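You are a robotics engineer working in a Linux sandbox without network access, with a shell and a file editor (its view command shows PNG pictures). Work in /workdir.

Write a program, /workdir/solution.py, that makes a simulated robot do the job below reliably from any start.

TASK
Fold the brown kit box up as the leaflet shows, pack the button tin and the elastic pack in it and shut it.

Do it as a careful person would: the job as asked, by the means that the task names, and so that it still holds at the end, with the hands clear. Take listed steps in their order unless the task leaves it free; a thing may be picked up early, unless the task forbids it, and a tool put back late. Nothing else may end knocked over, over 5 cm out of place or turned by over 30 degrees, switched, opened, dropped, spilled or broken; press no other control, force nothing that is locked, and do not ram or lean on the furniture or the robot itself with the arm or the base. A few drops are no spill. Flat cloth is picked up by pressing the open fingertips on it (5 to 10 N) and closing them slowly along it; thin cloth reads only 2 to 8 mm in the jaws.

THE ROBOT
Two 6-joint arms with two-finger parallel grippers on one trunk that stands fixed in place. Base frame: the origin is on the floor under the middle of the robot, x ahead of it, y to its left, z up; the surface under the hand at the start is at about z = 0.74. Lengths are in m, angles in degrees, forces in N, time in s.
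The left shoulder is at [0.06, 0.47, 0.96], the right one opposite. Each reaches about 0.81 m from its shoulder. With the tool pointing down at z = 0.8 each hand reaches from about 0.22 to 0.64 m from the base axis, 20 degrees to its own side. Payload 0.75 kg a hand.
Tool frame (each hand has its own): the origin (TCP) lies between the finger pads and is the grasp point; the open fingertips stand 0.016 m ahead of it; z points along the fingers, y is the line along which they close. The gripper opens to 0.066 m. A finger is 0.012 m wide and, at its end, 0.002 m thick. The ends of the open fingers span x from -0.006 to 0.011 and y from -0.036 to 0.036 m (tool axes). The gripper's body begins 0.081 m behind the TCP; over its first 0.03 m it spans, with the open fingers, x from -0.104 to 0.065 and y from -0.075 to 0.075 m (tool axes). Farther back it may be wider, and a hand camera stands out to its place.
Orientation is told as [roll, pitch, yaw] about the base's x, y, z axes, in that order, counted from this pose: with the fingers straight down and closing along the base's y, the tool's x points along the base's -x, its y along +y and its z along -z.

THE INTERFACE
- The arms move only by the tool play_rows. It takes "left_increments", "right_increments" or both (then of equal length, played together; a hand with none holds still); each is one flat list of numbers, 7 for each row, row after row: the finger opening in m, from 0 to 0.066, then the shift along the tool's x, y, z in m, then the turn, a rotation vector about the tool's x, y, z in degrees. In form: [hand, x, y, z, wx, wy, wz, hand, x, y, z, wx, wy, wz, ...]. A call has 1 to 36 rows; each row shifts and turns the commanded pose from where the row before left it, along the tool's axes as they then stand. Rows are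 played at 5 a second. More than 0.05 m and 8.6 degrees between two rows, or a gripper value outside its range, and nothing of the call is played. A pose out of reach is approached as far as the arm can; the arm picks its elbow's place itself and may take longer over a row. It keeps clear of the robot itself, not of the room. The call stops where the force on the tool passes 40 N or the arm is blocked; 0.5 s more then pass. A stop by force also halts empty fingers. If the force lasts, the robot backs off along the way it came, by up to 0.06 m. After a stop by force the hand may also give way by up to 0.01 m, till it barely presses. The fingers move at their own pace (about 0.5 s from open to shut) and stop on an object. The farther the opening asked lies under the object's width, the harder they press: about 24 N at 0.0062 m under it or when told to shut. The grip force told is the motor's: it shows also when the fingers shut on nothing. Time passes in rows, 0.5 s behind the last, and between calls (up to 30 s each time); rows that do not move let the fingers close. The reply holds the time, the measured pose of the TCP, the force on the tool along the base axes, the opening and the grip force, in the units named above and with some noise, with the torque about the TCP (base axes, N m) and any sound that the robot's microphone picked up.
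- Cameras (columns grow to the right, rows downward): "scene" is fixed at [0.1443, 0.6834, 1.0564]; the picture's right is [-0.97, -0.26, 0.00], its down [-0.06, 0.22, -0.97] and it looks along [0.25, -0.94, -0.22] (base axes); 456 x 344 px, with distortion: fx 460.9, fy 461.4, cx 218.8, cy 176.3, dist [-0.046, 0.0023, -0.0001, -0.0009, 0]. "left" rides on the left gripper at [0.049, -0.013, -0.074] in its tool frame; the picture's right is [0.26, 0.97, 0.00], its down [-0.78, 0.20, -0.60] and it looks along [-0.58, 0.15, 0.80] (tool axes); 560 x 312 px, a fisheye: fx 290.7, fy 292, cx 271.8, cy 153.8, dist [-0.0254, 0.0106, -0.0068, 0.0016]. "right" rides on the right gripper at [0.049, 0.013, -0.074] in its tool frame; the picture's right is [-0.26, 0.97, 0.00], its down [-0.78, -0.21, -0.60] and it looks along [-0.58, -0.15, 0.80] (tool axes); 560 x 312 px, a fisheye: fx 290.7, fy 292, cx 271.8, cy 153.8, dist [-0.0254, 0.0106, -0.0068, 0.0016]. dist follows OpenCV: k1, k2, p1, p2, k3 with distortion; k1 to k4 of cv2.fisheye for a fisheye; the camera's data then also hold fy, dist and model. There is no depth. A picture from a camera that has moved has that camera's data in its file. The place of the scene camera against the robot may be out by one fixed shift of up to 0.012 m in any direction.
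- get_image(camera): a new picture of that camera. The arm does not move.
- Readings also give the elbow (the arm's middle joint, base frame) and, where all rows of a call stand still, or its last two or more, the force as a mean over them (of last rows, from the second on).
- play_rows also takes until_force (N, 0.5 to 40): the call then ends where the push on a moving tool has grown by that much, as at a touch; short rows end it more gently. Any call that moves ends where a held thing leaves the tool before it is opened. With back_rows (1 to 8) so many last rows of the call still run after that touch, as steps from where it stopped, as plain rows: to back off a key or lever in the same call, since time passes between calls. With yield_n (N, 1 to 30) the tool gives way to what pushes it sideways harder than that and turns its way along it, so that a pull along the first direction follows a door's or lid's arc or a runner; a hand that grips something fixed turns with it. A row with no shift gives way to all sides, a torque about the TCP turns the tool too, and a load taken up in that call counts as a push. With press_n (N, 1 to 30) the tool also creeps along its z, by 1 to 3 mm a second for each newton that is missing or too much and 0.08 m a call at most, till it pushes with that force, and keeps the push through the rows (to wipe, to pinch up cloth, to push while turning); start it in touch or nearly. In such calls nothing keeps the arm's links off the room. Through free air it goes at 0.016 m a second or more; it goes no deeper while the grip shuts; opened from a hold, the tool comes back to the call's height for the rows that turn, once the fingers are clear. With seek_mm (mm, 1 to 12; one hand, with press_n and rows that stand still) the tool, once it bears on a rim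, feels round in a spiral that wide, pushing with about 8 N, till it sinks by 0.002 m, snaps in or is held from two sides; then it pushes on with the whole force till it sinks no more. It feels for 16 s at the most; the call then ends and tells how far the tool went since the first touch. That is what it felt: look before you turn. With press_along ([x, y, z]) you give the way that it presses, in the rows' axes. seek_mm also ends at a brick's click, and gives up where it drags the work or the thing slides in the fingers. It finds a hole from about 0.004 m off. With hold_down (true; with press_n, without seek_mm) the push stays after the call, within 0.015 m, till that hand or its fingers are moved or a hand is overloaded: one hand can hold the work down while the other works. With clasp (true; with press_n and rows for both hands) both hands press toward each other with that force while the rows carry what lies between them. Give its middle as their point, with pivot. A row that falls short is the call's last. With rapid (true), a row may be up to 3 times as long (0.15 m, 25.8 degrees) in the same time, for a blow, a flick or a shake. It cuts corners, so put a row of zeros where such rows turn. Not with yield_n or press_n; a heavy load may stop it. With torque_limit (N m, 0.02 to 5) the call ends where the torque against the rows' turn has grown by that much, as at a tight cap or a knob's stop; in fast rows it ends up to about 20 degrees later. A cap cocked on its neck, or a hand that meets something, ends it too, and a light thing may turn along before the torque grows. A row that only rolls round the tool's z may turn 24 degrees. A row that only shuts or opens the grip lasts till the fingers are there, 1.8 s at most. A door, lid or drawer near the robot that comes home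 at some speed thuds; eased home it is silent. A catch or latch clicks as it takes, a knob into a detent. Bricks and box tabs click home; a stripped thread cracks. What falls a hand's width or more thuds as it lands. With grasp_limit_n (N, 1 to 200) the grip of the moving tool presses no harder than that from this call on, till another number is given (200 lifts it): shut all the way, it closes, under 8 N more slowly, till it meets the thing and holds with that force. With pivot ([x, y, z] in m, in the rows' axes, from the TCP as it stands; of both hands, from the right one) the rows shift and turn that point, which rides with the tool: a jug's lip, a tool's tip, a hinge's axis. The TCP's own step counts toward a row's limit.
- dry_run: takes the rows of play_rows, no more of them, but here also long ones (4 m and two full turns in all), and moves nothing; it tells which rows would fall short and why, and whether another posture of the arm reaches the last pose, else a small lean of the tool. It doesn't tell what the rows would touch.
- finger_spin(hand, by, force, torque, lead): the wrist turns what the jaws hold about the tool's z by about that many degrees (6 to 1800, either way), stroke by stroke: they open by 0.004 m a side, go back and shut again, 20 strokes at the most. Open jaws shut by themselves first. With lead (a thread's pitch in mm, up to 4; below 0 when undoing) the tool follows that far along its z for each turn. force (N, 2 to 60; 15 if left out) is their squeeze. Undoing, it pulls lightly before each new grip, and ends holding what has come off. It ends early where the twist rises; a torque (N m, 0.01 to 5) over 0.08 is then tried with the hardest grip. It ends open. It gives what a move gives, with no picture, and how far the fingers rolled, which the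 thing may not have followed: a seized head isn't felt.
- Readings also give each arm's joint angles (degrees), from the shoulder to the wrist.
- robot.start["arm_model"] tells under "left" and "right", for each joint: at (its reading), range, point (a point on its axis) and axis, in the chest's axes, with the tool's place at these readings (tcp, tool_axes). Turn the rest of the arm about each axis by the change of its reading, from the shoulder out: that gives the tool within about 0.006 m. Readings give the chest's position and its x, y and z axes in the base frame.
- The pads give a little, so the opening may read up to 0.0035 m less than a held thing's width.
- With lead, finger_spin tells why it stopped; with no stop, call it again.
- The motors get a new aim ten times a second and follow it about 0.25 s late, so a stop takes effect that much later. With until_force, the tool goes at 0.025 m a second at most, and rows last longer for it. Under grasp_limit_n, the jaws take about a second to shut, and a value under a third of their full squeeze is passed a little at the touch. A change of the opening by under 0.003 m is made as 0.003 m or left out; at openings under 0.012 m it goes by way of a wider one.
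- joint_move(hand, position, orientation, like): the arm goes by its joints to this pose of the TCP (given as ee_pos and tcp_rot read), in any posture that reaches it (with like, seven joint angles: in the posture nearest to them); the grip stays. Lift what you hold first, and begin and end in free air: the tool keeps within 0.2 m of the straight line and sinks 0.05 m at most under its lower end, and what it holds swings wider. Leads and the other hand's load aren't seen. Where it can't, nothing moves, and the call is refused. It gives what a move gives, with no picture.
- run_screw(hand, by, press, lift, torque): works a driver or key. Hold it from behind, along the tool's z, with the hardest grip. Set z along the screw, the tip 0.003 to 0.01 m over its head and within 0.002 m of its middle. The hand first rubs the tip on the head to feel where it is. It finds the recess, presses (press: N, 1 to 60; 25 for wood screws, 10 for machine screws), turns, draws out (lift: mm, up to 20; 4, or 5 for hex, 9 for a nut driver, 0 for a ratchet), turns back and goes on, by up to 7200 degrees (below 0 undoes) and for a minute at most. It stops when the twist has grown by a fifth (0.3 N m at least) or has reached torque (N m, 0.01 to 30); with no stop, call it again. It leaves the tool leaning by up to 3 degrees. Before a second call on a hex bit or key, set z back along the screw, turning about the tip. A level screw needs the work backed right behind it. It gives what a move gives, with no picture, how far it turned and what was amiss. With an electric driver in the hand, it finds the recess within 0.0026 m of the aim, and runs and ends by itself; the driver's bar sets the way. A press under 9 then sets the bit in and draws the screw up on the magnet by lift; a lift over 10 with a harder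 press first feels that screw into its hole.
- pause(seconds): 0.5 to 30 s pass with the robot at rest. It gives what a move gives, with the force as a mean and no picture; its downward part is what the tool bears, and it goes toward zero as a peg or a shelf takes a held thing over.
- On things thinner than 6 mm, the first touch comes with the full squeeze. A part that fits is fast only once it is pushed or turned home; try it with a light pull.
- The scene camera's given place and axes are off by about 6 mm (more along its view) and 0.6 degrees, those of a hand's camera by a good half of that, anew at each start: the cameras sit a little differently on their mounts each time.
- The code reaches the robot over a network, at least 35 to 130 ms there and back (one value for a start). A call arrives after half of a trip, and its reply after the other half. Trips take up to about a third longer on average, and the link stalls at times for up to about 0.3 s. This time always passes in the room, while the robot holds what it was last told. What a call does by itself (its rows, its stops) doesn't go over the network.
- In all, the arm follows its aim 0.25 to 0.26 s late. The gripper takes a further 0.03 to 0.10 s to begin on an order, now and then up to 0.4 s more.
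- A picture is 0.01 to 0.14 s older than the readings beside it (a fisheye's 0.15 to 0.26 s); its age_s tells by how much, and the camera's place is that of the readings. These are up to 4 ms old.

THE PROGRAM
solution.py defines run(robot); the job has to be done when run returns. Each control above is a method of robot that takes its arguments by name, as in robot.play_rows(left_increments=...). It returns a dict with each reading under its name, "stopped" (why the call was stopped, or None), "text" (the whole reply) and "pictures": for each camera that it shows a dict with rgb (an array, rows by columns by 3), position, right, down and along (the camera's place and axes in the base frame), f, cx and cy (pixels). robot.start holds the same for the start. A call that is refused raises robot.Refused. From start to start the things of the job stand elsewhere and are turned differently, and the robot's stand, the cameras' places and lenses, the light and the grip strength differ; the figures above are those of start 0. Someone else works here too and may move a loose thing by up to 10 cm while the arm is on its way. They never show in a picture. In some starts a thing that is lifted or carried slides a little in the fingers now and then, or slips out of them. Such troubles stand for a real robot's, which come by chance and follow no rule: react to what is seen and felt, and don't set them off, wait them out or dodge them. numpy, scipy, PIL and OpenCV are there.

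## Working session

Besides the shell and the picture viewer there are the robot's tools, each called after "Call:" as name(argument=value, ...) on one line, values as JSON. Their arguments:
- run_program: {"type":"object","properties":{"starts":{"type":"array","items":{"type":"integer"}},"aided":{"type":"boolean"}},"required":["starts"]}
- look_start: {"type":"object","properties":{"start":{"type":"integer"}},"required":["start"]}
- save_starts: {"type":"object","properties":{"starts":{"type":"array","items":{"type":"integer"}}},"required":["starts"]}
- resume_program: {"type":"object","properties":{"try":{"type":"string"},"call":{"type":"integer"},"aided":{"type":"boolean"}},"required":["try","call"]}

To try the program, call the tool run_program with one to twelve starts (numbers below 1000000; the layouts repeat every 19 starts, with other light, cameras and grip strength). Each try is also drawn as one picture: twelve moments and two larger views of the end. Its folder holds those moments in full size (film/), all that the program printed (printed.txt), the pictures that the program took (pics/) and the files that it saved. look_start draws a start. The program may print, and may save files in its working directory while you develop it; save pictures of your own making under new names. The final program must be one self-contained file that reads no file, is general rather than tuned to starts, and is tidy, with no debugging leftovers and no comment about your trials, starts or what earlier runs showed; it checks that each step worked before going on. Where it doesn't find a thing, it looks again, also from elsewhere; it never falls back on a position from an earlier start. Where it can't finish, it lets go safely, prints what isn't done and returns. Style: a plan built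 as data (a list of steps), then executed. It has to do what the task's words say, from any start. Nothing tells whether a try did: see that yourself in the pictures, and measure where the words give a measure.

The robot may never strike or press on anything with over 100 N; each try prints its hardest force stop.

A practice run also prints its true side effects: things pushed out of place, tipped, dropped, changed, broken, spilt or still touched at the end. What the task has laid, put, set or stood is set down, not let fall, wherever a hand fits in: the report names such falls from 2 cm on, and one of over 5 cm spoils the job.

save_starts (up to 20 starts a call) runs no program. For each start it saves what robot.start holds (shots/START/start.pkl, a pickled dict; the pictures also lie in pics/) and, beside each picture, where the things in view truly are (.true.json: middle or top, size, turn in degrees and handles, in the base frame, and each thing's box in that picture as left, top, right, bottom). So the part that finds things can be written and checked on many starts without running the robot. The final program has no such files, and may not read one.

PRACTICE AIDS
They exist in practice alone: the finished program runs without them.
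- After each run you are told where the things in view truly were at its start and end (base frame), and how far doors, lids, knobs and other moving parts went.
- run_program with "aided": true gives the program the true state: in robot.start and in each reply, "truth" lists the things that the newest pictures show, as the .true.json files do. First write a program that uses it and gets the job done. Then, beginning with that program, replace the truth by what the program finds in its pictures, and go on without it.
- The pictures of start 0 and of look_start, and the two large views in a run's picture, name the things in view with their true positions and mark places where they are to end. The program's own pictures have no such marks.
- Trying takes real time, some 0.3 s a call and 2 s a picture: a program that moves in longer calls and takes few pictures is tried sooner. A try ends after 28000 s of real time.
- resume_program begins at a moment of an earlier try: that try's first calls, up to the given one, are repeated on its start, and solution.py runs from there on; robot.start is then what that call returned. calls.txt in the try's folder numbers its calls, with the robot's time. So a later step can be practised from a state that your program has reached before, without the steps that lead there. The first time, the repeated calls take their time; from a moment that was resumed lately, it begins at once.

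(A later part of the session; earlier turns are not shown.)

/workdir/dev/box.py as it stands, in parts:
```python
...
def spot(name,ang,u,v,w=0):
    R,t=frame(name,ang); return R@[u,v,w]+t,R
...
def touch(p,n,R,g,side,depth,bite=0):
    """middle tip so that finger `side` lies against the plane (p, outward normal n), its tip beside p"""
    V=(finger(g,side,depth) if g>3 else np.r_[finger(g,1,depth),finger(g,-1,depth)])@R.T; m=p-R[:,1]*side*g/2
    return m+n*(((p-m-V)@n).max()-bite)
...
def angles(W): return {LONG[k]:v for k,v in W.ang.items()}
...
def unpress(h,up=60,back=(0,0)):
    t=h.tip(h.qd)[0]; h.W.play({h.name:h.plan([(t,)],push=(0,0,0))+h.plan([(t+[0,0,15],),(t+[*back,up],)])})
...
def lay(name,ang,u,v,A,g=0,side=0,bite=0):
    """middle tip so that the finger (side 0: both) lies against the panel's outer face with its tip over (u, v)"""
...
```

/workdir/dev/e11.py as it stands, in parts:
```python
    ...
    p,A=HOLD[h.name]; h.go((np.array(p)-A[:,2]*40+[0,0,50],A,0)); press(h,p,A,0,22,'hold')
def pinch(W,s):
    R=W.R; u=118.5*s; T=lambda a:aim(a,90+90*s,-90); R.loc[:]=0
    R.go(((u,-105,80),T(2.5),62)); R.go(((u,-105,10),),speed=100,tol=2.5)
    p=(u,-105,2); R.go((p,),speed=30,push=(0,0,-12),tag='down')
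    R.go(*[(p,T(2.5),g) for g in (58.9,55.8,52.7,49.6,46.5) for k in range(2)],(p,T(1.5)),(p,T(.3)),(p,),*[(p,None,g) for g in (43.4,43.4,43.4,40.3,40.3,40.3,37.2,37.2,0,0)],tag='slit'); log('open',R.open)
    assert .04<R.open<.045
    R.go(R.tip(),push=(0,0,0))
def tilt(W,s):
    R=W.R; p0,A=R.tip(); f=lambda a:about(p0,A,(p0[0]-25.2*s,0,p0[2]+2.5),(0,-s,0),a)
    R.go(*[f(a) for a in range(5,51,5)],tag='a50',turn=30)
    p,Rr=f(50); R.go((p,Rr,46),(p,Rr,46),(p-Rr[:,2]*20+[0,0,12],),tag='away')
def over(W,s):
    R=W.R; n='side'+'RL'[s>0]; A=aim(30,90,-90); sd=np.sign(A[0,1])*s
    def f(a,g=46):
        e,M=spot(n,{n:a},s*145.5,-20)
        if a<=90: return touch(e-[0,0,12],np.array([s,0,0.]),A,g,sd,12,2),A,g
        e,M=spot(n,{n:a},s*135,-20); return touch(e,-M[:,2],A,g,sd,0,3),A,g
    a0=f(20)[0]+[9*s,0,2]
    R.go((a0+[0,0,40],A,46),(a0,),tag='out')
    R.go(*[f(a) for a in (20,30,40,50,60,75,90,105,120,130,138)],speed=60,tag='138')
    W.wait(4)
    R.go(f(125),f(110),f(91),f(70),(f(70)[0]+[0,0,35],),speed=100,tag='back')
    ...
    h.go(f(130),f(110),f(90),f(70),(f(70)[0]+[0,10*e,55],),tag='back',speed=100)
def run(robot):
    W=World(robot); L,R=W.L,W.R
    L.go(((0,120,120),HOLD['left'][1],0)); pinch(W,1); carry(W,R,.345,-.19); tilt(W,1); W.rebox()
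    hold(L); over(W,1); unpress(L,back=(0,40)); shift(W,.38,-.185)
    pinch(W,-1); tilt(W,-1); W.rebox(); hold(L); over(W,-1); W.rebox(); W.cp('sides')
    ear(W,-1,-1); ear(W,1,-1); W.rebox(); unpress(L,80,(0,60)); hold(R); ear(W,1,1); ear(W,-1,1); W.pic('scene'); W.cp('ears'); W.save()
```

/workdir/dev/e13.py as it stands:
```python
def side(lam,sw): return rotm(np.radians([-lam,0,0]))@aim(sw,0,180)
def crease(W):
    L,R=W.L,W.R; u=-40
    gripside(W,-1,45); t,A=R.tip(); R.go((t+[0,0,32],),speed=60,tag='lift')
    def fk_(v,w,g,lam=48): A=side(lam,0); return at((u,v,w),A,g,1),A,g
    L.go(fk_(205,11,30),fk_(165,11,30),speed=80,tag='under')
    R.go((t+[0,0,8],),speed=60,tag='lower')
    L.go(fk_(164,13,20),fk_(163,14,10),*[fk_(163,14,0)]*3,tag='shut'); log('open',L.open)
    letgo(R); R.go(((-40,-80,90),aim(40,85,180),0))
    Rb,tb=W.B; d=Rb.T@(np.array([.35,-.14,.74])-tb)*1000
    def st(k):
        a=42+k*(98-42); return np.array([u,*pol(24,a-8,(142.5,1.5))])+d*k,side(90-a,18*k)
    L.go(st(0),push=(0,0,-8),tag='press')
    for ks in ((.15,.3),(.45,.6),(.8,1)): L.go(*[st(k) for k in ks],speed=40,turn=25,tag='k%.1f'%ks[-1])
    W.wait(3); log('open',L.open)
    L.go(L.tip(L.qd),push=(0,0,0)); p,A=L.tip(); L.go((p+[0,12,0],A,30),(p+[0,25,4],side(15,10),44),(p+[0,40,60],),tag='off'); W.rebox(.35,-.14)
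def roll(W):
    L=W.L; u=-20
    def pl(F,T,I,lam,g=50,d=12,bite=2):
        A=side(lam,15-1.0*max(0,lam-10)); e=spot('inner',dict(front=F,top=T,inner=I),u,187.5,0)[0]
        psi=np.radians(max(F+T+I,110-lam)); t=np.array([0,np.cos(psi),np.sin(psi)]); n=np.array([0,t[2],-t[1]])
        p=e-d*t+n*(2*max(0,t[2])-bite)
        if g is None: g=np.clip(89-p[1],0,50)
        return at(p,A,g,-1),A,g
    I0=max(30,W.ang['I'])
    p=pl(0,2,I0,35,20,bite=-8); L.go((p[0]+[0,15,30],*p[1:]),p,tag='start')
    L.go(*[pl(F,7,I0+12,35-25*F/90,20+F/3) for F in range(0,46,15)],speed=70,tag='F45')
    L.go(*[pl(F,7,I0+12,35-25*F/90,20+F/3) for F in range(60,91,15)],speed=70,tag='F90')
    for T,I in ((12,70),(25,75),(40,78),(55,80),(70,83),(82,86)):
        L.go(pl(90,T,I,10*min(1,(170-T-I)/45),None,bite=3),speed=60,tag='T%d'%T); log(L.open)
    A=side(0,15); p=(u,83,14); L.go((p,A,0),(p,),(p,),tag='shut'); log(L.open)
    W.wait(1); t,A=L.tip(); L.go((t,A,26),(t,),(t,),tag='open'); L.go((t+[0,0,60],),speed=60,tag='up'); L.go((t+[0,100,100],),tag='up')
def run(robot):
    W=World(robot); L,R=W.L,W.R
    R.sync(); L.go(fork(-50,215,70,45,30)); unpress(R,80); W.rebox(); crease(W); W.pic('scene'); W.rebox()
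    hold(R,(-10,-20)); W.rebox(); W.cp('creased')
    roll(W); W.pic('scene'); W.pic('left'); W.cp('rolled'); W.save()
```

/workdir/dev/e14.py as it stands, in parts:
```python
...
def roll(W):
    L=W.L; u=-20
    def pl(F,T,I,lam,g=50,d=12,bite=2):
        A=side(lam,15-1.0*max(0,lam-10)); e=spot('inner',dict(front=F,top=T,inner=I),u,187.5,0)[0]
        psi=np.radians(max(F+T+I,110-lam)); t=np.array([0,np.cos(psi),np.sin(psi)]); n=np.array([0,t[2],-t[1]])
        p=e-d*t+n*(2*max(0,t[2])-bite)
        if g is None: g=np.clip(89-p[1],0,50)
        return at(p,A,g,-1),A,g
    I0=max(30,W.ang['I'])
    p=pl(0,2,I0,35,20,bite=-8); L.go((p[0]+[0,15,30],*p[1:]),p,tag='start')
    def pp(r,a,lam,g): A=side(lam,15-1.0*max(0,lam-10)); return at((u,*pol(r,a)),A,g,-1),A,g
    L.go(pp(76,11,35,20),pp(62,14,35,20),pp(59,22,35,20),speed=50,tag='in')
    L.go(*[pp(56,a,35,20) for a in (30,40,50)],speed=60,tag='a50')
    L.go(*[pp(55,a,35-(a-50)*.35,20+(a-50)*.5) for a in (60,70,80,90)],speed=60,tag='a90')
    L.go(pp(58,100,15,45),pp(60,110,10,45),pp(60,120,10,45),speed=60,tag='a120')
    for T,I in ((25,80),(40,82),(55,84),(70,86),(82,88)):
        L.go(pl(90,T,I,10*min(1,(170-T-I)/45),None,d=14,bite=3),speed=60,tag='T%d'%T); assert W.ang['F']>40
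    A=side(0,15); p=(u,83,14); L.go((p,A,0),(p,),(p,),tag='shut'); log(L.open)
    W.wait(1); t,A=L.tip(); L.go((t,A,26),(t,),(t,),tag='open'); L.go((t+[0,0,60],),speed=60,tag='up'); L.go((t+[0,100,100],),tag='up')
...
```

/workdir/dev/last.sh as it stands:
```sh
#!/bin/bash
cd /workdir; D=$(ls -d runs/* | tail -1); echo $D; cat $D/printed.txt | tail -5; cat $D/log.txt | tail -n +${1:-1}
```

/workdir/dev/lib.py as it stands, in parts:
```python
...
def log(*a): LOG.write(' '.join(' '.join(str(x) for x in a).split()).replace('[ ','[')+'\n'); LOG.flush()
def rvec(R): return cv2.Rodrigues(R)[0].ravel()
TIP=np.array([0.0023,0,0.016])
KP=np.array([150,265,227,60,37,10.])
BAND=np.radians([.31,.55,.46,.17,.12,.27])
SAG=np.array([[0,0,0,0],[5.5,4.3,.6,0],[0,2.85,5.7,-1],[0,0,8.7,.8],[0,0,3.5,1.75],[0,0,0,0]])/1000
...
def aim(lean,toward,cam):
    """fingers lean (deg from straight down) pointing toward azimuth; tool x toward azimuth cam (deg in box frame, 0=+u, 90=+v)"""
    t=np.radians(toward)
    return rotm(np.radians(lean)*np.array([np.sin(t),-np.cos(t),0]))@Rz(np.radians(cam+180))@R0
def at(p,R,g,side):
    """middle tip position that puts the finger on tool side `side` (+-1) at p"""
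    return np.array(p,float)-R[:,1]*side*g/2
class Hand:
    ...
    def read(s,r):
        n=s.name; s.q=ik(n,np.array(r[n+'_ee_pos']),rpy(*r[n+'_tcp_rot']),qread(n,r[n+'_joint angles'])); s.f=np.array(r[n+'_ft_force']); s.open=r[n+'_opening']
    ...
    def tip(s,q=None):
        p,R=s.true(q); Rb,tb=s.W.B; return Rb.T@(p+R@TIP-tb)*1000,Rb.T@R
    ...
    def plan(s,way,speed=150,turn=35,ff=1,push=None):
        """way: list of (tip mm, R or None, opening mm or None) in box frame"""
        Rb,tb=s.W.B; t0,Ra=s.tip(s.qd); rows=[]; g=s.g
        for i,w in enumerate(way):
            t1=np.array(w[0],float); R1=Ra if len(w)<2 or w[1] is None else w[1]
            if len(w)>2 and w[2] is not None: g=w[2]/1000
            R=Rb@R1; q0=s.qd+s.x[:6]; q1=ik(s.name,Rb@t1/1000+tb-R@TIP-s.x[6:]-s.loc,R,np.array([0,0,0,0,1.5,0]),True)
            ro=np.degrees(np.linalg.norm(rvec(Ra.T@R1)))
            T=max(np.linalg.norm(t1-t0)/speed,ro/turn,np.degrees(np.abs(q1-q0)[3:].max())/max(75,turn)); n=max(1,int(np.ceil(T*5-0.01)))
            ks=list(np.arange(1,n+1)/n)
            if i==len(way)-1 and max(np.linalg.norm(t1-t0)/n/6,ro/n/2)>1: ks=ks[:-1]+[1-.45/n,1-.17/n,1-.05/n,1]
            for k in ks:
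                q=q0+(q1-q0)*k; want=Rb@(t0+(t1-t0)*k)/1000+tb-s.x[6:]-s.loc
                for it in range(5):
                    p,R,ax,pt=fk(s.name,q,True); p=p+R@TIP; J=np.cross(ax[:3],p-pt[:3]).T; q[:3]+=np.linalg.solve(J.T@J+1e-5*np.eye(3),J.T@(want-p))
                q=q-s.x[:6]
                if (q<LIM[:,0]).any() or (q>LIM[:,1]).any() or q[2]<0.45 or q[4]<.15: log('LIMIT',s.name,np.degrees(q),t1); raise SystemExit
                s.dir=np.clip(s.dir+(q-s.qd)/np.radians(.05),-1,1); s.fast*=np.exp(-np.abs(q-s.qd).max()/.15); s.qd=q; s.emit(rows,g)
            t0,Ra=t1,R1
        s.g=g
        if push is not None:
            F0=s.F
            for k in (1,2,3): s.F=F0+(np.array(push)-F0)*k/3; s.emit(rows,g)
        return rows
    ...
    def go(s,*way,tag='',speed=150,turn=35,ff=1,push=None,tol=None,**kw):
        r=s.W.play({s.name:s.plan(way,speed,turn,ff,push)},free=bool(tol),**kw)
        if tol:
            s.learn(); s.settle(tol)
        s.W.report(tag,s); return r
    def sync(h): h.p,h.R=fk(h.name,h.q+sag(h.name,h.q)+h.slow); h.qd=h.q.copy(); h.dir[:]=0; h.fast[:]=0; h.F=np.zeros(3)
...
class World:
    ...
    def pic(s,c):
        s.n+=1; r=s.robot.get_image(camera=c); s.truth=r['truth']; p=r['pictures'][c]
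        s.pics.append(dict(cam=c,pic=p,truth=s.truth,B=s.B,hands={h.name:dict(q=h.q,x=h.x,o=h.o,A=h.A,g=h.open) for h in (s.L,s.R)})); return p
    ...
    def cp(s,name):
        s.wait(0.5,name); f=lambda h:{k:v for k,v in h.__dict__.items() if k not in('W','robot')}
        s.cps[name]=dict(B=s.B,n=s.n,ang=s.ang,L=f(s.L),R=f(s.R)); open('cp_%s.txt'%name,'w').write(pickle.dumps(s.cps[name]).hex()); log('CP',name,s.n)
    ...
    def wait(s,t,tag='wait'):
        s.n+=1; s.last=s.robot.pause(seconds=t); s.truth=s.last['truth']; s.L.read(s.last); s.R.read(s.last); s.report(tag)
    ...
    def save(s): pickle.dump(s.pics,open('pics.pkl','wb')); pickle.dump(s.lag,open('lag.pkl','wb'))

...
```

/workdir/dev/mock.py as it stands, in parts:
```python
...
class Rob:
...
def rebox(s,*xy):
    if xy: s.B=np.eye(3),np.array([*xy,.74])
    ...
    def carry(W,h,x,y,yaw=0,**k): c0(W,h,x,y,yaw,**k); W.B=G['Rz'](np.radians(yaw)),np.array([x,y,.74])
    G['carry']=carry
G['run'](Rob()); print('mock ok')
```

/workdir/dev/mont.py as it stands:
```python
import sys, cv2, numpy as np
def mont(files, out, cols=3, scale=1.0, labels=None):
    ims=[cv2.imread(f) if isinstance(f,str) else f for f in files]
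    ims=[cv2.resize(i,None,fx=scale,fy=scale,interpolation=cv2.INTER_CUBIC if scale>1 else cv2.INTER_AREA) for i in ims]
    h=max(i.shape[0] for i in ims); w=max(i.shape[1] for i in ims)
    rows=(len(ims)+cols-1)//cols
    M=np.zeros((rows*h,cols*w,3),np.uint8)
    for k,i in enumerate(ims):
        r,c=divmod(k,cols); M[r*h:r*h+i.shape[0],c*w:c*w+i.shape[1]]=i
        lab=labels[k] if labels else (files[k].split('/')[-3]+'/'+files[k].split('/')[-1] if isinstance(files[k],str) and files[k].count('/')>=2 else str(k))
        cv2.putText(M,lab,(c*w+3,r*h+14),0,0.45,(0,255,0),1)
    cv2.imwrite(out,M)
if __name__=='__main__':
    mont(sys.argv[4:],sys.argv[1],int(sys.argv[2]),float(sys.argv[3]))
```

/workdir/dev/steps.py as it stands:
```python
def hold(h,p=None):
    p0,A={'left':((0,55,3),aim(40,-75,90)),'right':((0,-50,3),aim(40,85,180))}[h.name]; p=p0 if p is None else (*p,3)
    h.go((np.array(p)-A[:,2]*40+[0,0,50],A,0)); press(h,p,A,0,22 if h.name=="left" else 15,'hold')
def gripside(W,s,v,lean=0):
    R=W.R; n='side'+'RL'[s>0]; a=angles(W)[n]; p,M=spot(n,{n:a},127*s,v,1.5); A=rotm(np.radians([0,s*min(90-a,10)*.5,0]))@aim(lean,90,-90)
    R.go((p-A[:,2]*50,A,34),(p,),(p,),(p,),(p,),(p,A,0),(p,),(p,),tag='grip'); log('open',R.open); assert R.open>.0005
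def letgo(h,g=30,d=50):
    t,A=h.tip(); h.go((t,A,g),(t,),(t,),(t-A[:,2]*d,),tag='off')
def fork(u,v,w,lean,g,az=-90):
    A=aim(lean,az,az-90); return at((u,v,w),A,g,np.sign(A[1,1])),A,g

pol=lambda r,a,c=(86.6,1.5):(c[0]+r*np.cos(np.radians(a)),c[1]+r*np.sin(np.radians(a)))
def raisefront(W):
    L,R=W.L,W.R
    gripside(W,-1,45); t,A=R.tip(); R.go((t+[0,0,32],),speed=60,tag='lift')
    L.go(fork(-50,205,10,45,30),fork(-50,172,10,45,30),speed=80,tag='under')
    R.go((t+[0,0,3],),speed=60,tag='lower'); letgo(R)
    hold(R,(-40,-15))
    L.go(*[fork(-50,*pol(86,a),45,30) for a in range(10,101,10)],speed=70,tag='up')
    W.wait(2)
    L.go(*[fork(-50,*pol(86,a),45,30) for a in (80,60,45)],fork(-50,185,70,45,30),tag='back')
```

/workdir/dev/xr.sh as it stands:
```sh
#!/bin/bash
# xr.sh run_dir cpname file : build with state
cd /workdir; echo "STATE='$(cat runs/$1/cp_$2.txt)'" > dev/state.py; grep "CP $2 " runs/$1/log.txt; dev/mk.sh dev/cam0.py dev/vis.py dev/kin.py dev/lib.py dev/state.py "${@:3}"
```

Call:
resume_program(try="036_start6", call=176, aided=true)

```text
start 6: the program crashed; ended at 260 s after 12 calls; force stops 0; side effects: kit box is still touched; picture: runs/038_start6/film.png
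truly, at the start (base frame, m): brown kit box middle [0.377, -0.12, 0.741], turned 161.0 degrees; button tin middle [0.428, 0.218, 0.755], turned 29.0 degrees; brown kit box inside top [0.377, -0.122, 0.743], turned 161.0 degrees; elastic pack middle [0.393, 0.294, 0.755], turned 20.0 degrees; notions tray middle [0.411, 0.256, 0.746], turned 25.0 degrees; brown kit box right side middle [0.262, -0.082, 0.741], turned to 0.0 degrees (shut 90.0, open 0.0); brown kit box front wall middle [0.412, -0.015, 0.741], turned to -0.0 degrees (shut 90.0, open 0.0); brown kit box right front ear middle [0.298, 0.025, 0.741], turned to -0.0 degrees (shut 90.0, open 0.0); brown kit box wall top middle [0.421, 0.011, 0.741], turned to -0.0 degrees (shut 90.0, open 0.0); brown kit box back wall middle [0.342, -0.226, 0.741], turned to -0.0 degrees (shut 90.0, open 0.0); brown kit box inner wall middle [0.43, 0.037, 0.741], turned to -0.0 degrees (shut 90.0, open 0.0); brown kit box right back ear middle [0.227, -0.187, 0.741], turned to 0.0 degrees (shut 90.0, open 0.0); brown kit box left side middle [0.492, -0.159, 0.741], turned to 0.0 degrees (shut 90.0, open 0.0); brown kit box left front ear middle [0.528, -0.052, 0.741], turned to -0.0 degrees (shut 90.0, open 0.0); brown kit box left back ear middle [0.457, -0.264, 0.741], turned to 0.0 degrees (shut 90.0, open 0.0); brown kit box lid middle [0.308, -0.326, 0.741], turned to -0.0 degrees (shut 90.0, open 0.0)
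truly, at the end (base frame, m): brown kit box middle [0.35, -0.148, 0.741], turned -177.0 degrees; button tin middle [0.428, 0.218, 0.755], turned 29.0 degrees; brown kit box inside top [0.35, -0.15, 0.743], turned -177.0 degrees; elastic pack middle [0.393, 0.294, 0.755], turned 20.0 degrees; brown kit box right front ear middle [0.272, -0.065, 0.772], turned to 84.0 degrees (shut 90.0, open 0.0); brown kit box front wall middle [0.344, -0.037, 0.741], turned to -0.0 degrees (shut 90.0, open 0.0); brown kit box back wall middle [0.355, -0.259, 0.741], turned to 0.1 degrees (shut 90.0, open 0.0); brown kit box right back ear middle [0.279, -0.237, 0.771], turned to 84.7 degrees (shut 90.0, open 0.0); brown kit box wall top middle [0.343, -0.009, 0.742], turned to 1.9 degrees (shut 90.0, open 0.0); brown kit box inner wall middle [0.342, 0.008, 0.761], turned to 52.4 degrees (shut 90.0, open 0.0); brown kit box right side middle [0.248, -0.153, 0.766], turned to 78.0 degrees (shut 90.0, open 0.0); brown kit box left back ear middle [0.44, -0.229, 0.777], turned to 87.2 degrees (shut 90.0, open 0.0); brown kit box left front ear middle [0.431, -0.056, 0.778], turned to 80.1 degrees (shut 90.0, open 0.0); brown kit box left side middle [0.459, -0.143, 0.762], turned to 56.9 degrees (shut 90.0, open 0.0); brown kit box lid middle [0.36, -0.365, 0.742], turned to -0.1 degrees (shut 90.0, open 0.0); brown kit box right lid wing middle [0.249, -0.374, 0.742], turned to 0.3 degrees (shut 90.0, open 0.0)
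truly, parts that move: brown kit box right side turns from 90 (shut) to 0 (open) degrees: 0 at the start, 0 to 78 on the way, 78 at the end; brown kit box front wall turns from 90 (shut) to 0 (open) degrees: -0 at the start, -0 to 10.1 on the way, -0 at the end; brown kit box right front ear turns from 90 (shut) to 0 (open) degrees: -0 at the start, -0 to 84 on the way, 84 at the end; brown kit box wall top turns from 90 (shut) to 0 (open) degrees: -0 at the start, -0 to 12.5 on the way, 1.9 at the end; brown kit box back wall turns from 90 (shut) to 0 (open) degrees: -0 at the start, -0 to 0.1 on the way, 0.1 at the end; brown kit box inner wall turns from 90 (shut) to 0 (open) degrees: -0 at the start, -0 to 93.5 on the way, 52.4 at the end; brown kit box right back ear turns from 90 (shut) to 0 (open) degrees: 0 at the start, 0 to 84.7 on the way, 84.7 at the end; brown kit box left side turns from 90 (shut) to 0 (open) degrees: 0 at the start, 0 to 56.9 on the way, 56.9 at the end
Traceback (most recent call last):
  File "solution.py", line 402, in run
    roll(W); W.pic('scene'); W.pic('left'); W.cp('rolled'); W.save()
    ~~~~^^^
  File "solution.py", line 397, in roll
    L.go(pl(90,T,I,10*min(1,(170-T-I)/45),None,d=14,bite=3),speed=60,tag='T%d'%T); assert W.ang['F']>40
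                                                                                          ^^^^^^^^^^^^^
AssertionError
```

```bash
cd /workdir && dev/last.sh | sed 's/be[LR]=[0-9]* //g; s/ m\[[-0-9 ]*\]//'; D=$(ls -d runs/* | tail -1); python3 dev/mont.py v/a.png 3 0.9 $D/pics/*.png
```

```text
runs/038_start6
    ~~~~^^^
  File "solution.py", line 397, in roll
    L.go(pl(90,T,I,10*min(1,(170-T-I)/45),None,d=14,bite=3),speed=60,tag='T%d'%T); assert W.ang['F']>40
                                                                                          ^^^^^^^^^^^^^
AssertionError
start l[-24 190 14] e[-4 3 -2] f[-6 6 4] box 0 1 z0 y0 t0 F=1 I=48 T=4 feL=80 feR=84 sL=57 sR=78
in l[-21 157 14] e[-1 7 -4] f[-3 7 -4] box 0 1 z0 y0 t0 F=5 I=70 T=8 feL=80 feR=84 sL=57 sR=78
a50 l[-18 138 33] e[2 7 -6] f[-2 7 -5] box 0 1 z0 y0 t0 F=10 I=94 T=12 feL=80 feR=84 sL=57 sR=78
a90 l[-19 112 46] e[1 7 -3] f[-6 14 1] box 0 1 z0 y0 t0 F=10 I=92 T=10 feL=80 feR=84 sL=57 sR=78
a120 l[-25 80 49] e[-5 1 -1] f[-6 15 1] box 0 1 z0 y0 t0 I=52 T=2 feL=80 feR=84 sL=57 sR=78
T25 l[-23 73 44] e[-3 2 0] f[-6 15 1] box 1 1 z0 y0 t0 I=52 T=2 feL=80 feR=84 sL=57 sR=78
[ WARN:0@0.009] global loadsave.cpp:275 findDecoder imread_('runs/038_start6/pics/*.png'): can't open/read file: check file path/integrity
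Traceback (most recent call last):
  File "/workdir/dev/mont.py", line 14, in <module>
    mont(sys.argv[4:],sys.argv[1],int(sys.argv[2]),float(sys.argv[3]))
    ~~~~^^^^^^^^^^^^^^^^^^^^^^^^^^^^^^^^^^^^^^^^^^^^^^^^^^^^^^^^^^^^^^
  File "/workdir/dev/mont.py", line 4, in mont
    ims=[cv2.resize(i,None,fx=scale,fy=scale,interpolation=cv2.INTER_CUBIC if scale>1 else cv2.INTER_AREA) for i in ims]
         ~~~~~~~~~~^^^^^^^^^^^^^^^^^^^^^^^^^^^^^^^^^^^^^^^^^^^^^^^^^^^^^^^^^^^^^^^^^^^^^^^^^^^^^^^^^^^^^^^
cv2.error: OpenCV(4.12.0) /io/opencv/modules/imgproc/src/resize.cpp:4208: error: (-215:Assertion failed) !ssize.empty() in function 'resize'
```

```bash
cd /workdir; python3 - <<'EOF'
s=open('/workdir/dev/e13.py').read()
a=s.index("    W.wait(3)"); b=s.index("def roll")
s=s[:a]+"""    W.wait(2); W.rebox(.35,-.14); hold(R,(-20,-20)); W.rebox(); W.cp('creased')
def lift(W):
    L=W.L; t,A=L.tip(); r=t[2]-2; log('depth',r); u=t[0]
    L.go((t,A),push=(0,0,0))
    f=lambda F:(np.array([u,*pol(56,F)])+[0,0,r],side(0,18))
    L.go(*[f(F) for F in (10,20,30,40,50,60)],speed=50,tag='F60'); W.wait(1)
    L.go(f(45),(*f(35),30),(f(35)[0]+[0,15,45],),tag='off')
"""+s[b:]
a=s.index("    I0=max"); b=s.index("        L.go(pl(90,T,I")
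s=s[:a]+"""    def pp(r,a,lam,g): A=side(lam,15-1.0*max(0,lam-10)); return at((u,*pol(r,a)),A,g,-1),A,g
    L.go(pp(115,45,35,20),pp(75,17,35,20),pp(56,17,35,20),speed=100,tag='in')
    L.go(*[pp(47,a,35-a*.16,20+a*.25) for a in (25,40,55,70,83,93)],speed=60,tag='F95'); W.wait(2)
    L.go(pp(58,92,18,45),pp(63,102,14,45),pp(63,112,10,45),speed=60,tag='a112')
    for T,I in ((12,80),(25,82),(40,84),(55,85),(70,86),(82,88)):
"""+s[b:]
s=s.replace("L.go(pl(90,T,I,10*min(1,(170-T-I)/45),None,bite=3),speed=60,tag='T%d'%T); log(L.open)","L.go(pl(90,T,I,10*min(1,(170-T-I)/45),None,d=13,bite=3),speed=60,tag='T%d'%T); assert W.ang['F']>40")
s=s.replace("crease(W); W.pic('scene'); W.rebox()\n    hold(R,(-10,-20)); W.rebox(); W.cp('creased')","crease(W); lift(W); W.rebox(); W.cp('lifted')")
open('/workdir/dev/e15.py','w').write(s)
EOF
dev/xr.sh 029_start6 ears dev/box.py dev/steps.py dev/e15.py; python3 dev/mock.py
```

```text
CP ears 136
grip ; lift ; under ; lower ; shut ; off ; press ; k0.3 ; k0.6 ; k1.0 ; hold ; F60 ; off ; in ; F95 ; a112 ; T12 ; T25 ; T40 ; T55 ; T70 ; T82 l q4>68 D<0.574 low102 1s q5<72; shut l q4>70 D<0.574 low97 1s q5<72; open l q4>70 D<0.574 low97 1s q5<72; up l q4>71 D<0.578 low109 2s q5<72; up ; mock ok
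```

Call:
resume_program(try="029_start6", call=136, aided=true)

```text
start 6: the program ran to its end; ended at 280 s after 74 calls; force stops 0; side effects: kit box is still touched; picture: runs/039_start6/film.png
truly, at the start (base frame, m): brown kit box middle [0.377, -0.12, 0.741], turned 161.0 degrees; button tin middle [0.428, 0.218, 0.755], turned 29.0 degrees; brown kit box inside top [0.377, -0.122, 0.743], turned 161.0 degrees; elastic pack middle [0.393, 0.294, 0.755], turned 20.0 degrees; notions tray middle [0.411, 0.256, 0.746], turned 25.0 degrees; brown kit box right side middle [0.262, -0.082, 0.741], turned to 0.0 degrees (shut 90.0, open 0.0); brown kit box front wall middle [0.412, -0.015, 0.741], turned to -0.0 degrees (shut 90.0, open 0.0); brown kit box right front ear middle [0.298, 0.025, 0.741], turned to -0.0 degrees (shut 90.0, open 0.0); brown kit box wall top middle [0.421, 0.011, 0.741], turned to -0.0 degrees (shut 90.0, open 0.0); brown kit box back wall middle [0.342, -0.226, 0.741], turned to -0.0 degrees (shut 90.0, open 0.0); brown kit box inner wall middle [0.43, 0.037, 0.741], turned to -0.0 degrees (shut 90.0, open 0.0); brown kit box right back ear middle [0.227, -0.187, 0.741], turned to 0.0 degrees (shut 90.0, open 0.0); brown kit box left side middle [0.492, -0.159, 0.741], turned to 0.0 degrees (shut 90.0, open 0.0); brown kit box left front ear middle [0.528, -0.052, 0.741], turned to -0.0 degrees (shut 90.0, open 0.0); brown kit box left back ear middle [0.457, -0.264, 0.741], turned to 0.0 degrees (shut 90.0, open 0.0); brown kit box lid middle [0.308, -0.326, 0.741], turned to -0.0 degrees (shut 90.0, open 0.0)
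truly, at the end (base frame, m): brown kit box middle [0.349, -0.133, 0.741], turned -178.0 degrees; button tin middle [0.428, 0.218, 0.755], turned 29.0 degrees; brown kit box inside top [0.349, -0.135, 0.743], turned -178.0 degrees; elastic pack middle [0.393, 0.294, 0.755], turned 20.0 degrees; brown kit box right back ear middle [0.271, -0.222, 0.775], turned to 84.7 degrees (shut 90.0, open 0.0); brown kit box back wall middle [0.354, -0.244, 0.741], turned to 0.2 degrees (shut 90.0, open 0.0); brown kit box right side middle [0.243, -0.137, 0.764], turned to 65.8 degrees (shut 90.0, open 0.0); brown kit box inner wall middle [0.345, -0.03, 0.812], turned to 52.8 degrees (shut 90.0, open 0.0); brown kit box left back ear middle [0.438, -0.214, 0.777], turned to 87.2 degrees (shut 90.0, open 0.0); brown kit box front wall middle [0.345, -0.035, 0.763], turned to 61.4 degrees (shut 90.0, open 0.0); brown kit box right front ear middle [0.266, -0.052, 0.776], turned to 87.4 degrees (shut 90.0, open 0.0); brown kit box left side middle [0.458, -0.128, 0.763], turned to 59.3 degrees (shut 90.0, open 0.0); brown kit box wall top middle [0.345, -0.021, 0.788], turned to 1.5 degrees (shut 90.0, open 0.0); brown kit box left front ear middle [0.43, -0.044, 0.777], turned to 85.8 degrees (shut 90.0, open 0.0); brown kit box lid middle [0.358, -0.35, 0.742], turned to -0.1 degrees (shut 90.0, open 0.0); brown kit box left lid wing middle [0.469, -0.349, 0.742], turned to 0.4 degrees (shut 90.0, open 0.0)
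truly, parts that move: brown kit box right side turns from 90 (shut) to 0 (open) degrees: 0 at the start, 0 to 83.7 on the way, 65.8 at the end; brown kit box front wall turns from 90 (shut) to 0 (open) degrees: -0 at the start, -0.1 to 107.6 on the way, 61.4 at the end; brown kit box right front ear turns from 90 (shut) to 0 (open) degrees: -0 at the start, -0 to 149.6 on the way, 87.4 at the end; brown kit box wall top turns from 90 (shut) to 0 (open) degrees: -0 at the start, -0 to 14.5 on the way, 1.5 at the end; brown kit box back wall turns from 90 (shut) to 0 (open) degrees: -0 at the start, -0.2 to 0.6 on the way, 0.2 at the end; brown kit box inner wall turns from 90 (shut) to 0 (open) degrees: -0 at the start, -0 to 93 on the way, 52.8 at the end; brown kit box right back ear turns from 90 (shut) to 0 (open) degrees: 0 at the start, 0 to 84.9 on the way, 84.7 at the end; brown kit box left side turns from 90 (shut) to 0 (open) degrees: 0 at the start, 0 to 68.2 on the way, 59.3 at the end
```

```bash
cd /workdir && dev/last.sh 10 | sed 's/be[LR]=[0-9]* //g; s/ m\[[-0-9 ]*\]//'; D=$(ls -d runs/* | tail -1); python3 dev/mont.py v/a.png 3 0.9 $D/pics/*.png 2>/dev/null
```

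```text
runs/039_start6
k0.3 l[-55 172 18] e[-4 1 -2] f[1 -1 1] box -2 20 z2 y5 t1 I=44 T=12 feL=80 feR=84 sL=57 sR=78
k0.6 l[-63 180 21] e[-2 3 -3] f[-1 6 7] box -15 33 z1 y4 t0 I=63 T=11 feL=80 feR=84 sR=78
k1.0 l[-76 186 22] e[-1 2 -4] f[-2 8 6] box -36 48 z1 y1 t0 I=87 T=10 feL=80 feR=84 sR=78
wait box -36 48 z1 y1 t0 I=88 T=9 feL=80 feR=84 sR=78
hold r[-22 -20 2] e[-2 0 0] f[-7 -8 28] box 0 0 z0 y0 t0 I=89 T=8 feL=80 feR=84 sL=57 sR=78
creased box 0 0 z0 y0 t0 I=89 T=8 feL=80 feR=84 sL=57 sR=78
CP creased 171
depth 19.262622945455888
F60 l[-37 123 63] e[0 8 -6] f[-4 16 -1] box 0 1 z0 y0 t0 F=49 I=41 T=1 feL=80 feR=84 sL=57 sR=78
wait box 0 1 z0 y0 t0 F=49 I=41 T=1 feL=80 feR=84 sL=57 sR=78
off l[-41 150 93] e[-4 2 -5] f[4 -13 -3] box 0 1 z0 y0 t0 F=23 I=51 T=1 feL=80 feR=84 sL=57 sR=78
lifted box 0 0 z0 y0 t0 F=23 I=51 T=1 feL=80 feR=84 sL=57 sR=78
CP lifted 179
in l[-23 150 11] e[-3 1 -1] f[-6 7 3] box 0 0 z0 y0 t0 F=24 I=54 T=1 feL=80 feR=84 sL=57 sR=78
F95 l[-18 111 38] e[2 6 -3] f[-5 13 3] box 1 -0 z0 y0 t0 F=90 I=50 T=1 feL=99 feR=90 sL=57 sR=77
wait box 1 -0 z0 y0 t0 F=90 I=50 T=1 feL=100 feR=90 sL=57 sR=77
a112 l[-18 89 58] e[2 4 2] f[-6 15 4] box 1 -0 z0 y0 t0 F=96 I=56 T=4 feL=115 feR=126 sL=60 sR=76
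T12 l[-17 74 56] e[3 4 4] f[-6 16 6] box 1 -0 z0 y0 t0 F=102 I=59 T=4 feL=128 feR=148 sL=64 sR=72
T25 l[-18 72 54] e[2 1 11] f[2 -1 12] box 1 -0 z0 y0 t0 F=104 I=58 T=7 feL=133 feR=147 sL=66 sR=70
T40 l[-17 69 52] e[3 -3 18] f[0 3 14] box 1 -0 z0 y0 t0 F=105 I=61 T=8 feL=138 feR=143 sL=68 sR=68
T55 l[-17 67 53] e[3 -8 25] f[-4 10 16] box 1 -0 z0 y0 t0 F=105 I=63 T=8 feL=140 feR=141 sL=68 sR=67
T70 l[-17 65 54] e[3 -14 31] f[-3 8 16] box 1 -0 z0 y0 t0 F=104 I=66 T=7 feL=141 feR=141 sL=68 sR=68
T82 l[-17 65 54] e[3 -18 34] f[-2 7 18] box 1 -0 z0 y0 t0 F=104 I=67 T=7 feL=141 feR=142 sL=68 sR=68
shut l[-17 66 53] e[3 -17 39] f[4 -7 23] box 1 -0 z0 y0 t0 F=107 I=66 T=9 feL=148 feR=150 sL=65 sR=66
0.0
wait box 1 -0 z0 y0 t0 F=108 I=66 T=8 feL=147 feR=147 sL=64 sR=64
open l[-17 66 55] e[0 0 2] f[8 -16 -1] box 1 -0 z0 y0 t0 F=104 I=66 T=5 feL=138 feR=138 sL=63 sR=66
up l[-20 68 107] e[-4 2 -6] f[2 -3 -5] box 1 -0 z0 y0 t0 F=61 I=53 T=2 feL=86 feR=87 sL=59 sR=66
up l[-19 167 149] e[-2 1 -4] f[5 -12 -2] box 1 -0 z0 y0 t0 F=61 I=53 T=2 feL=86 feR=87 sL=59 sR=66
rolled box 1 -0 z0 y0 t0 F=61 I=53 T=2 feL=86 feR=87 sL=59 sR=66
CP rolled 210
```

```bash
cd /workdir && python3 - <<'EOF'
s=open('/workdir/dev/e15.py').read()
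a=s.index("    L.go(pp(58,92,18,45)"); b=s.index("    A=side(0,15); p=")
s=s[:a]+"""    L.go(pp(47,75,22,40),pp(50,55,22,45),pp(70,52,22,45),speed=100,tag='free')
    q=lambda F,T,I,lam,g,bite=2:pl(F,T,I,lam,g,d=14,bite=bite)
    L.go(q(48,1,50,22,50,-4),q(57,2,55,22,50),q(66,4,60,22,50),q(74,7,70,22,50),speed=60,tag='J77')
    L.go(q(79,11,80,22,50),speed=60,tag='J91')
    for F,T,I in ((84,18,84),(88,28,85),(90,42,86),(90,56,87),(90,70,88),(90,82,89)):
        lam=22*min(1,(171-T-I)/65); p,A,g=q(F,T,I,lam,0,3); g=np.clip((88+49*np.cos(np.radians(F))-p[1])/np.cos(np.radians(lam)),0,55)
        L.go((at(p,A,g,-1),A,g),speed=60,tag='T%d'%T); assert W.ang['F']>40
"""+s[b:]
s=s.replace("A=side(lam,15-1.0*max(0,lam-10)); e=","A=side(lam,15-.5*max(0,lam-10)); e=").replace("(25,40,55,70,83,93)","(25,40,55,70,83,90)")
s=s[:s.index("    R.sync()")]+"    roll(W); W.pic('scene'); W.pic('left'); W.cp('rolled'); W.save()\n"
open('/workdir/dev/e15.py','w').write(s)
EOF
dev/xr.sh 039_start6 lifted dev/box.py dev/steps.py dev/e15.py; python3 dev/mock.py
```

```text
CP lifted 179
in ; F95 ; free ; J77 ; J91 ; T18 ; T28 ; T42 ; T56 ; T70 ; T82 ; shut ; open ; up l q4>70 D<0.572 low109 2s q5<74; up ; mock ok
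```

Call:
resume_program(try="039_start6", call=179, aided=true)

```text
start 6: the program ran to its end; ended at 284 s after 35 calls; force stops 0; side effects: kit box is still touched; picture: runs/040_start6/film.png
truly, at the start (base frame, m): brown kit box middle [0.377, -0.12, 0.741], turned 161.0 degrees; button tin middle [0.428, 0.218, 0.755], turned 29.0 degrees; brown kit box inside top [0.377, -0.122, 0.743], turned 161.0 degrees; elastic pack middle [0.393, 0.294, 0.755], turned 20.0 degrees; notions tray middle [0.411, 0.256, 0.746], turned 25.0 degrees; brown kit box right side middle [0.262, -0.082, 0.741], turned to 0.0 degrees (shut 90.0, open 0.0); brown kit box front wall middle [0.412, -0.015, 0.741], turned to -0.0 degrees (shut 90.0, open 0.0); brown kit box right front ear middle [0.298, 0.025, 0.741], turned to -0.0 degrees (shut 90.0, open 0.0); brown kit box wall top middle [0.421, 0.011, 0.741], turned to -0.0 degrees (shut 90.0, open 0.0); brown kit box back wall middle [0.342, -0.226, 0.741], turned to -0.0 degrees (shut 90.0, open 0.0); brown kit box inner wall middle [0.43, 0.037, 0.741], turned to -0.0 degrees (shut 90.0, open 0.0); brown kit box right back ear middle [0.227, -0.187, 0.741], turned to 0.0 degrees (shut 90.0, open 0.0); brown kit box left side middle [0.492, -0.159, 0.741], turned to 0.0 degrees (shut 90.0, open 0.0); brown kit box left front ear middle [0.528, -0.052, 0.741], turned to -0.0 degrees (shut 90.0, open 0.0); brown kit box left back ear middle [0.457, -0.264, 0.741], turned to 0.0 degrees (shut 90.0, open 0.0); brown kit box lid middle [0.308, -0.326, 0.741], turned to -0.0 degrees (shut 90.0, open 0.0)
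truly, at the end (base frame, m): brown kit box middle [0.35, -0.133, 0.741], turned -178.0 degrees; button tin middle [0.428, 0.218, 0.755], turned 29.0 degrees; brown kit box inside top [0.35, -0.134, 0.743], turned -178.0 degrees; elastic pack middle [0.393, 0.294, 0.755], turned 20.0 degrees; brown kit box back wall middle [0.354, -0.244, 0.741], turned to 0.1 degrees (shut 90.0, open 0.0); brown kit box right back ear middle [0.27, -0.222, 0.776], turned to 84.7 degrees (shut 90.0, open 0.0); brown kit box right side middle [0.242, -0.137, 0.764], turned to 63.7 degrees (shut 90.0, open 0.0); brown kit box inner wall middle [0.345, -0.03, 0.812], turned to 52.8 degrees (shut 90.0, open 0.0); brown kit box left back ear middle [0.439, -0.214, 0.777], turned to 87.2 degrees (shut 90.0, open 0.0); brown kit box front wall middle [0.345, -0.034, 0.763], turned to 61.0 degrees (shut 90.0, open 0.0); brown kit box right front ear middle [0.265, -0.052, 0.776], turned to 87.7 degrees (shut 90.0, open 0.0); brown kit box left side middle [0.459, -0.128, 0.762], turned to 58.3 degrees (shut 90.0, open 0.0); brown kit box wall top middle [0.345, -0.021, 0.788], turned to 1.5 degrees (shut 90.0, open 0.0); brown kit box left front ear middle [0.43, -0.045, 0.778], turned to 87.7 degrees (shut 90.0, open 0.0); brown kit box lid middle [0.359, -0.35, 0.742], turned to -0.1 degrees (shut 90.0, open 0.0); brown kit box left lid wing middle [0.47, -0.348, 0.742], turned to 0.4 degrees (shut 90.0, open 0.0)
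truly, parts that move: brown kit box right side turns from 90 (shut) to 0 (open) degrees: 0 at the start, 0 to 83.7 on the way, 63.7 at the end; brown kit box front wall turns from 90 (shut) to 0 (open) degrees: -0 at the start, -0.1 to 108.6 on the way, 61 at the end; brown kit box right front ear turns from 90 (shut) to 0 (open) degrees: -0 at the start, -0 to 152.3 on the way, 87.7 at the end; brown kit box wall top turns from 90 (shut) to 0 (open) degrees: -0 at the start, -0 to 14.5 on the way, 1.5 at the end; brown kit box back wall turns from 90 (shut) to 0 (open) degrees: -0 at the start, -0.2 to 0.6 on the way, 0.1 at the end; brown kit box inner wall turns from 90 (shut) to 0 (open) degrees: -0 at the start, -0 to 93 on the way, 52.8 at the end; brown kit box right back ear turns from 90 (shut) to 0 (open) degrees: 0 at the start, 0 to 84.9 on the way, 84.7 at the end; brown kit box left side turns from 90 (shut) to 0 (open) degrees: 0 at the start, 0 to 72.4 on the way, 58.3 at the end
```

```bash
cd /workdir && dev/last.sh | sed 's/be[LR]=[0-9]* //g; s/ m\[[-0-9 ]*\]//'; D=$(ls -d runs/* | tail -1); python3 dev/mont.py v/a.png 3 0.9 $D/pics/*.png 2>/dev/null
```

```text
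runs/040_start6
in l[-23 150 11] e[-3 2 -1] f[-7 8 4] box 0 0 z0 y0 t0 F=24 I=54 T=1 feL=80 feR=84 sL=57 sR=78
F95 l[-19 112 39] e[1 6 -2] f[-5 13 3] box 1 -0 z0 y0 t0 F=86 I=50 T=1 feL=96 feR=89 sL=57 sR=77
wait box 1 -0 z0 y0 t0 F=87 I=50 T=1 feL=96 feR=89 sL=57 sR=77
free l[-24 152 43] e[-4 2 -5] f[5 -10 -4] box 1 -0 z0 y0 t0 F=46 I=50 T=1 feL=81 feR=84 sL=57 sR=77
J77 l[-22 99 62] e[-2 2 1] f[-5 10 4] box 1 -0 z0 y0 t0 F=74 I=66 T=4 feL=89 feR=85 sL=57 sR=77
J91 l[-22 89 56] e[-2 0 3] f[-4 10 5] box 1 -0 z0 y0 t0 F=80 I=73 T=5 feL=100 feR=87 sL=60 sR=77
T18 l[-22 74 53] e[-2 -3 8] f[-5 10 6] box 1 -0 z0 y0 t0 F=89 I=74 T=6 feL=116 feR=91 sL=63 sR=77
T28 l[-22 70 52] e[-2 -3 14] f[-7 15 13] box 1 -0 z0 y0 t0 F=92 I=70 T=10 feL=122 feR=95 sL=65 sR=77
T42 l[-21 64 50] e[-1 -9 18] f[-3 7 11] box 1 -0 z0 y0 t0 F=100 I=73 T=6 feL=136 feR=143 sL=71 sR=74
T56 l[-20 64 51] e[0 -11 24] f[-3 8 14] box 1 -0 z0 y0 t0 F=102 I=75 T=5 feL=143 feR=144 sL=72 sR=72
T70 l[-20 66 52] e[0 -13 29] f[-4 8 18] box 1 -0 z0 y0 t0 F=102 I=75 T=5 feL=144 feR=144 sL=72 sR=72
T82 l[-19 68 53] e[1 -14 33] f[-4 10 20] box 1 -0 z0 y0 t0 F=102 I=74 T=6 feL=146 feR=146 sL=72 sR=72
shut l[-18 66 53] e[2 -17 39] f[4 -12 24] box 1 -0 z0 y0 t0 F=107 I=66 T=11 feL=151 feR=152 sL=66 sR=66
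0.0
wait box 1 -0 z0 y0 t0 F=109 I=65 T=9 feL=149 feR=149 sL=63 sR=63
open l[-19 65 54] e[-1 0 2] f[6 -12 -1] box 1 -0 z0 y0 t0 F=106 I=66 T=5 feL=141 feR=142 sL=62 sR=64
up l[-22 67 108] e[-4 2 -4] f[4 -8 -4] box 1 -0 z0 y0 t0 F=61 I=53 T=2 feL=88 feR=88 sL=58 sR=64
up l[-21 166 148] e[-3 1 -5] f[5 -12 -2] box 1 -0 z0 y0 t0 F=61 I=53 T=2 feL=88 feR=88 sL=58 sR=64
rolled box 2 -0 z0 y0 t0 F=61 I=53 T=2 feL=88 feR=88 sL=58 sR=64
CP rolled 214
```

```bash
cd /workdir; python3 - <<'EOF'
s=open('/workdir/dev/lib.py').read()
s=s.replace("            for k in ks:\n","            Fa=s.F; Fb=np.array(w[3],float) if len(w)>3 else Fa\n            for k in ks:\n                s.F=Fa+(Fb-Fa)*k\n")
open('/workdir/dev/lib.py','w').write(s)
e11=open('/workdir/dev/e11.py').read(); e15=open('/workdir/dev/e15.py').read(); st=open('/workdir/dev/steps.py').read()
st=st[:st.index('def raisefront')]
st+=e11[e11.index('def pinch'):e11.index('def over')]+'''def over(W,s,top=150):
    R=W.R; n='side'+'RL'[s>0]; A=aim(30,90,-90); sd=np.sign(A[0,1])*s
    def f(a,k=1,g=46):
        e,M=spot(n,{n:a},s*145.5,-20); F=M[:,2]*k*(6+max(0,a-132)*.3)
        if a<=90: return touch(e-[0,0,12],np.array([s,0,0.]),A,g,sd,12,0),A,g,F*[1,1,.5]
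        e,M=spot(n,{n:a},s*134,-20); return at(e-M[:,2]*(a>105)*1.5,A,g,sd),A,g,F
    a0=f(20)[0]+[9*s,0,2]
    R.go((a0+[0,0,40],A,46),(a0,),tag='out')
    R.go(f(20,0),*[f(a) for a in (30,40,50,60,75,90,105,120,130,140,top)],speed=60,tag='top')
    W.wait(6)
    R.go(f(135,.6),f(120,.4),f(105,.2),f(91,0),f(70,0),(f(70)[0]+[0,0,35],),speed=100,tag='back')
def shift(W,x,y):
    gripside(W,1,-50); carry(W,W.R,x,y); letgo(W.R); W.rebox()
def ear(W,s,e,top=128):
    h=W.L if e>0 else W.R; A=aim(45,-70 if s>0 else -100,90) if e>0 else aim(45,90 if s>0 else 110,-90)
    n=('fear' if e>0 else 'bear')+'RL'[s>0]; ang=angles(W)
    f=lambda a,bite=2:(lay(n,{**ang,n:a},s*111,e*(83.2+(44 if a<60 else 40)),A,bite=bite),)
    a0=f(min(0,ang[n]),-8)[0]
    h.go((a0+[4*s,25*e,55],A,0)); h.go((a0+[0,25*e,5],),(a0,),speed=100)
    h.go(*[f(a) for a in (0,15,30,45,60,75,90,105,118,top)],tag='ear',speed=70)
    W.wait(2)
    h.go(f(110),f(90),f(70),f(55),(f(55)[0]+[0,10*e,55],),tag='back',speed=100)
'''+e15[:e15.index('def run')]
st=st.replace("W.rebox(); W.cp('creased')","W.rebox()")
open('/workdir/dev/steps.py','w').write(st)
open('/workdir/dev/e16.py','w').write('''
def run(robot):
    W=World(robot); L,R=W.L,W.R
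    L.go(((0,120,120),aim(40,-75,90),0)); pinch(W,1); carry(W,R,.345,-.19); tilt(W,1); W.rebox()
    hold(L); W.rebox(); over(W,1); unpress(L,back=(0,40)); shift(W,.38,-.185)
    pinch(W,-1); tilt(W,-1); W.rebox(); hold(L); W.rebox(); over(W,-1); W.rebox(); W.cp('sides')
    ear(W,-1,-1); ear(W,1,-1); W.rebox(); unpress(L,80,(0,60)); hold(R); W.rebox(); ear(W,1,1); ear(W,-1,1); W.cp('ears')
    L.go(fork(-50,215,70,45,30)); unpress(R,80); W.rebox(); crease(W); lift(W); W.rebox(); W.cp('lifted')
    roll(W); W.pic('scene'); W.pic('left'); W.cp('rolled'); W.save()
''')
EOF
sed -i "s/^G\['run'\]/i0=W.__init__\ndef init(s,r):\n    i0(s,r); s.ang.update({k:v for k,v in dict(sL=84,sR=84,feL=0,feR=0,beL=0,beR=0).items() if s.ang.get(k,0)<1})\nW.__init__=init\nG['run']/" dev/mock.py
dev/xr.sh 026_start6 cal dev/box.py dev/steps.py dev/e16.py; python3 dev/mock.py
```

```text
CP cal 11
down ; slit ; carry ; a50 r q4>15 D<0.428 low28 3s q5<73; away ; hold ; out ; top ; back ; grip ; carry ; off ; down ; slit ; a50 ; away ; hold ; out ; top ; back ; ear r q4>35 D<0.329 low21 7s q5<146; back ; ear ; back ; hold ; ear l q4>22 D<0.568 low24 7s q5<88; back ; ear ; back ; grip ; lift ; under ; lower ; shut ; off ; press ; k0.3 ; k0.6 ; k1.0 ; hold ; F60 ; off ; in ; F95 ; free ; J77 ; J91 ; T18 ; T28 ; T42 ; T56 ; T70 ; T82 l q4>67 D<0.574 low99 1s q5<72; shut l q4>69 D<0.574 low94 1s q5<72; open l q4>69 D<0.574 low94 1s q5<72; up l q4>71 D<0.577 low106 2s q5<72; up ; mock ok
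```

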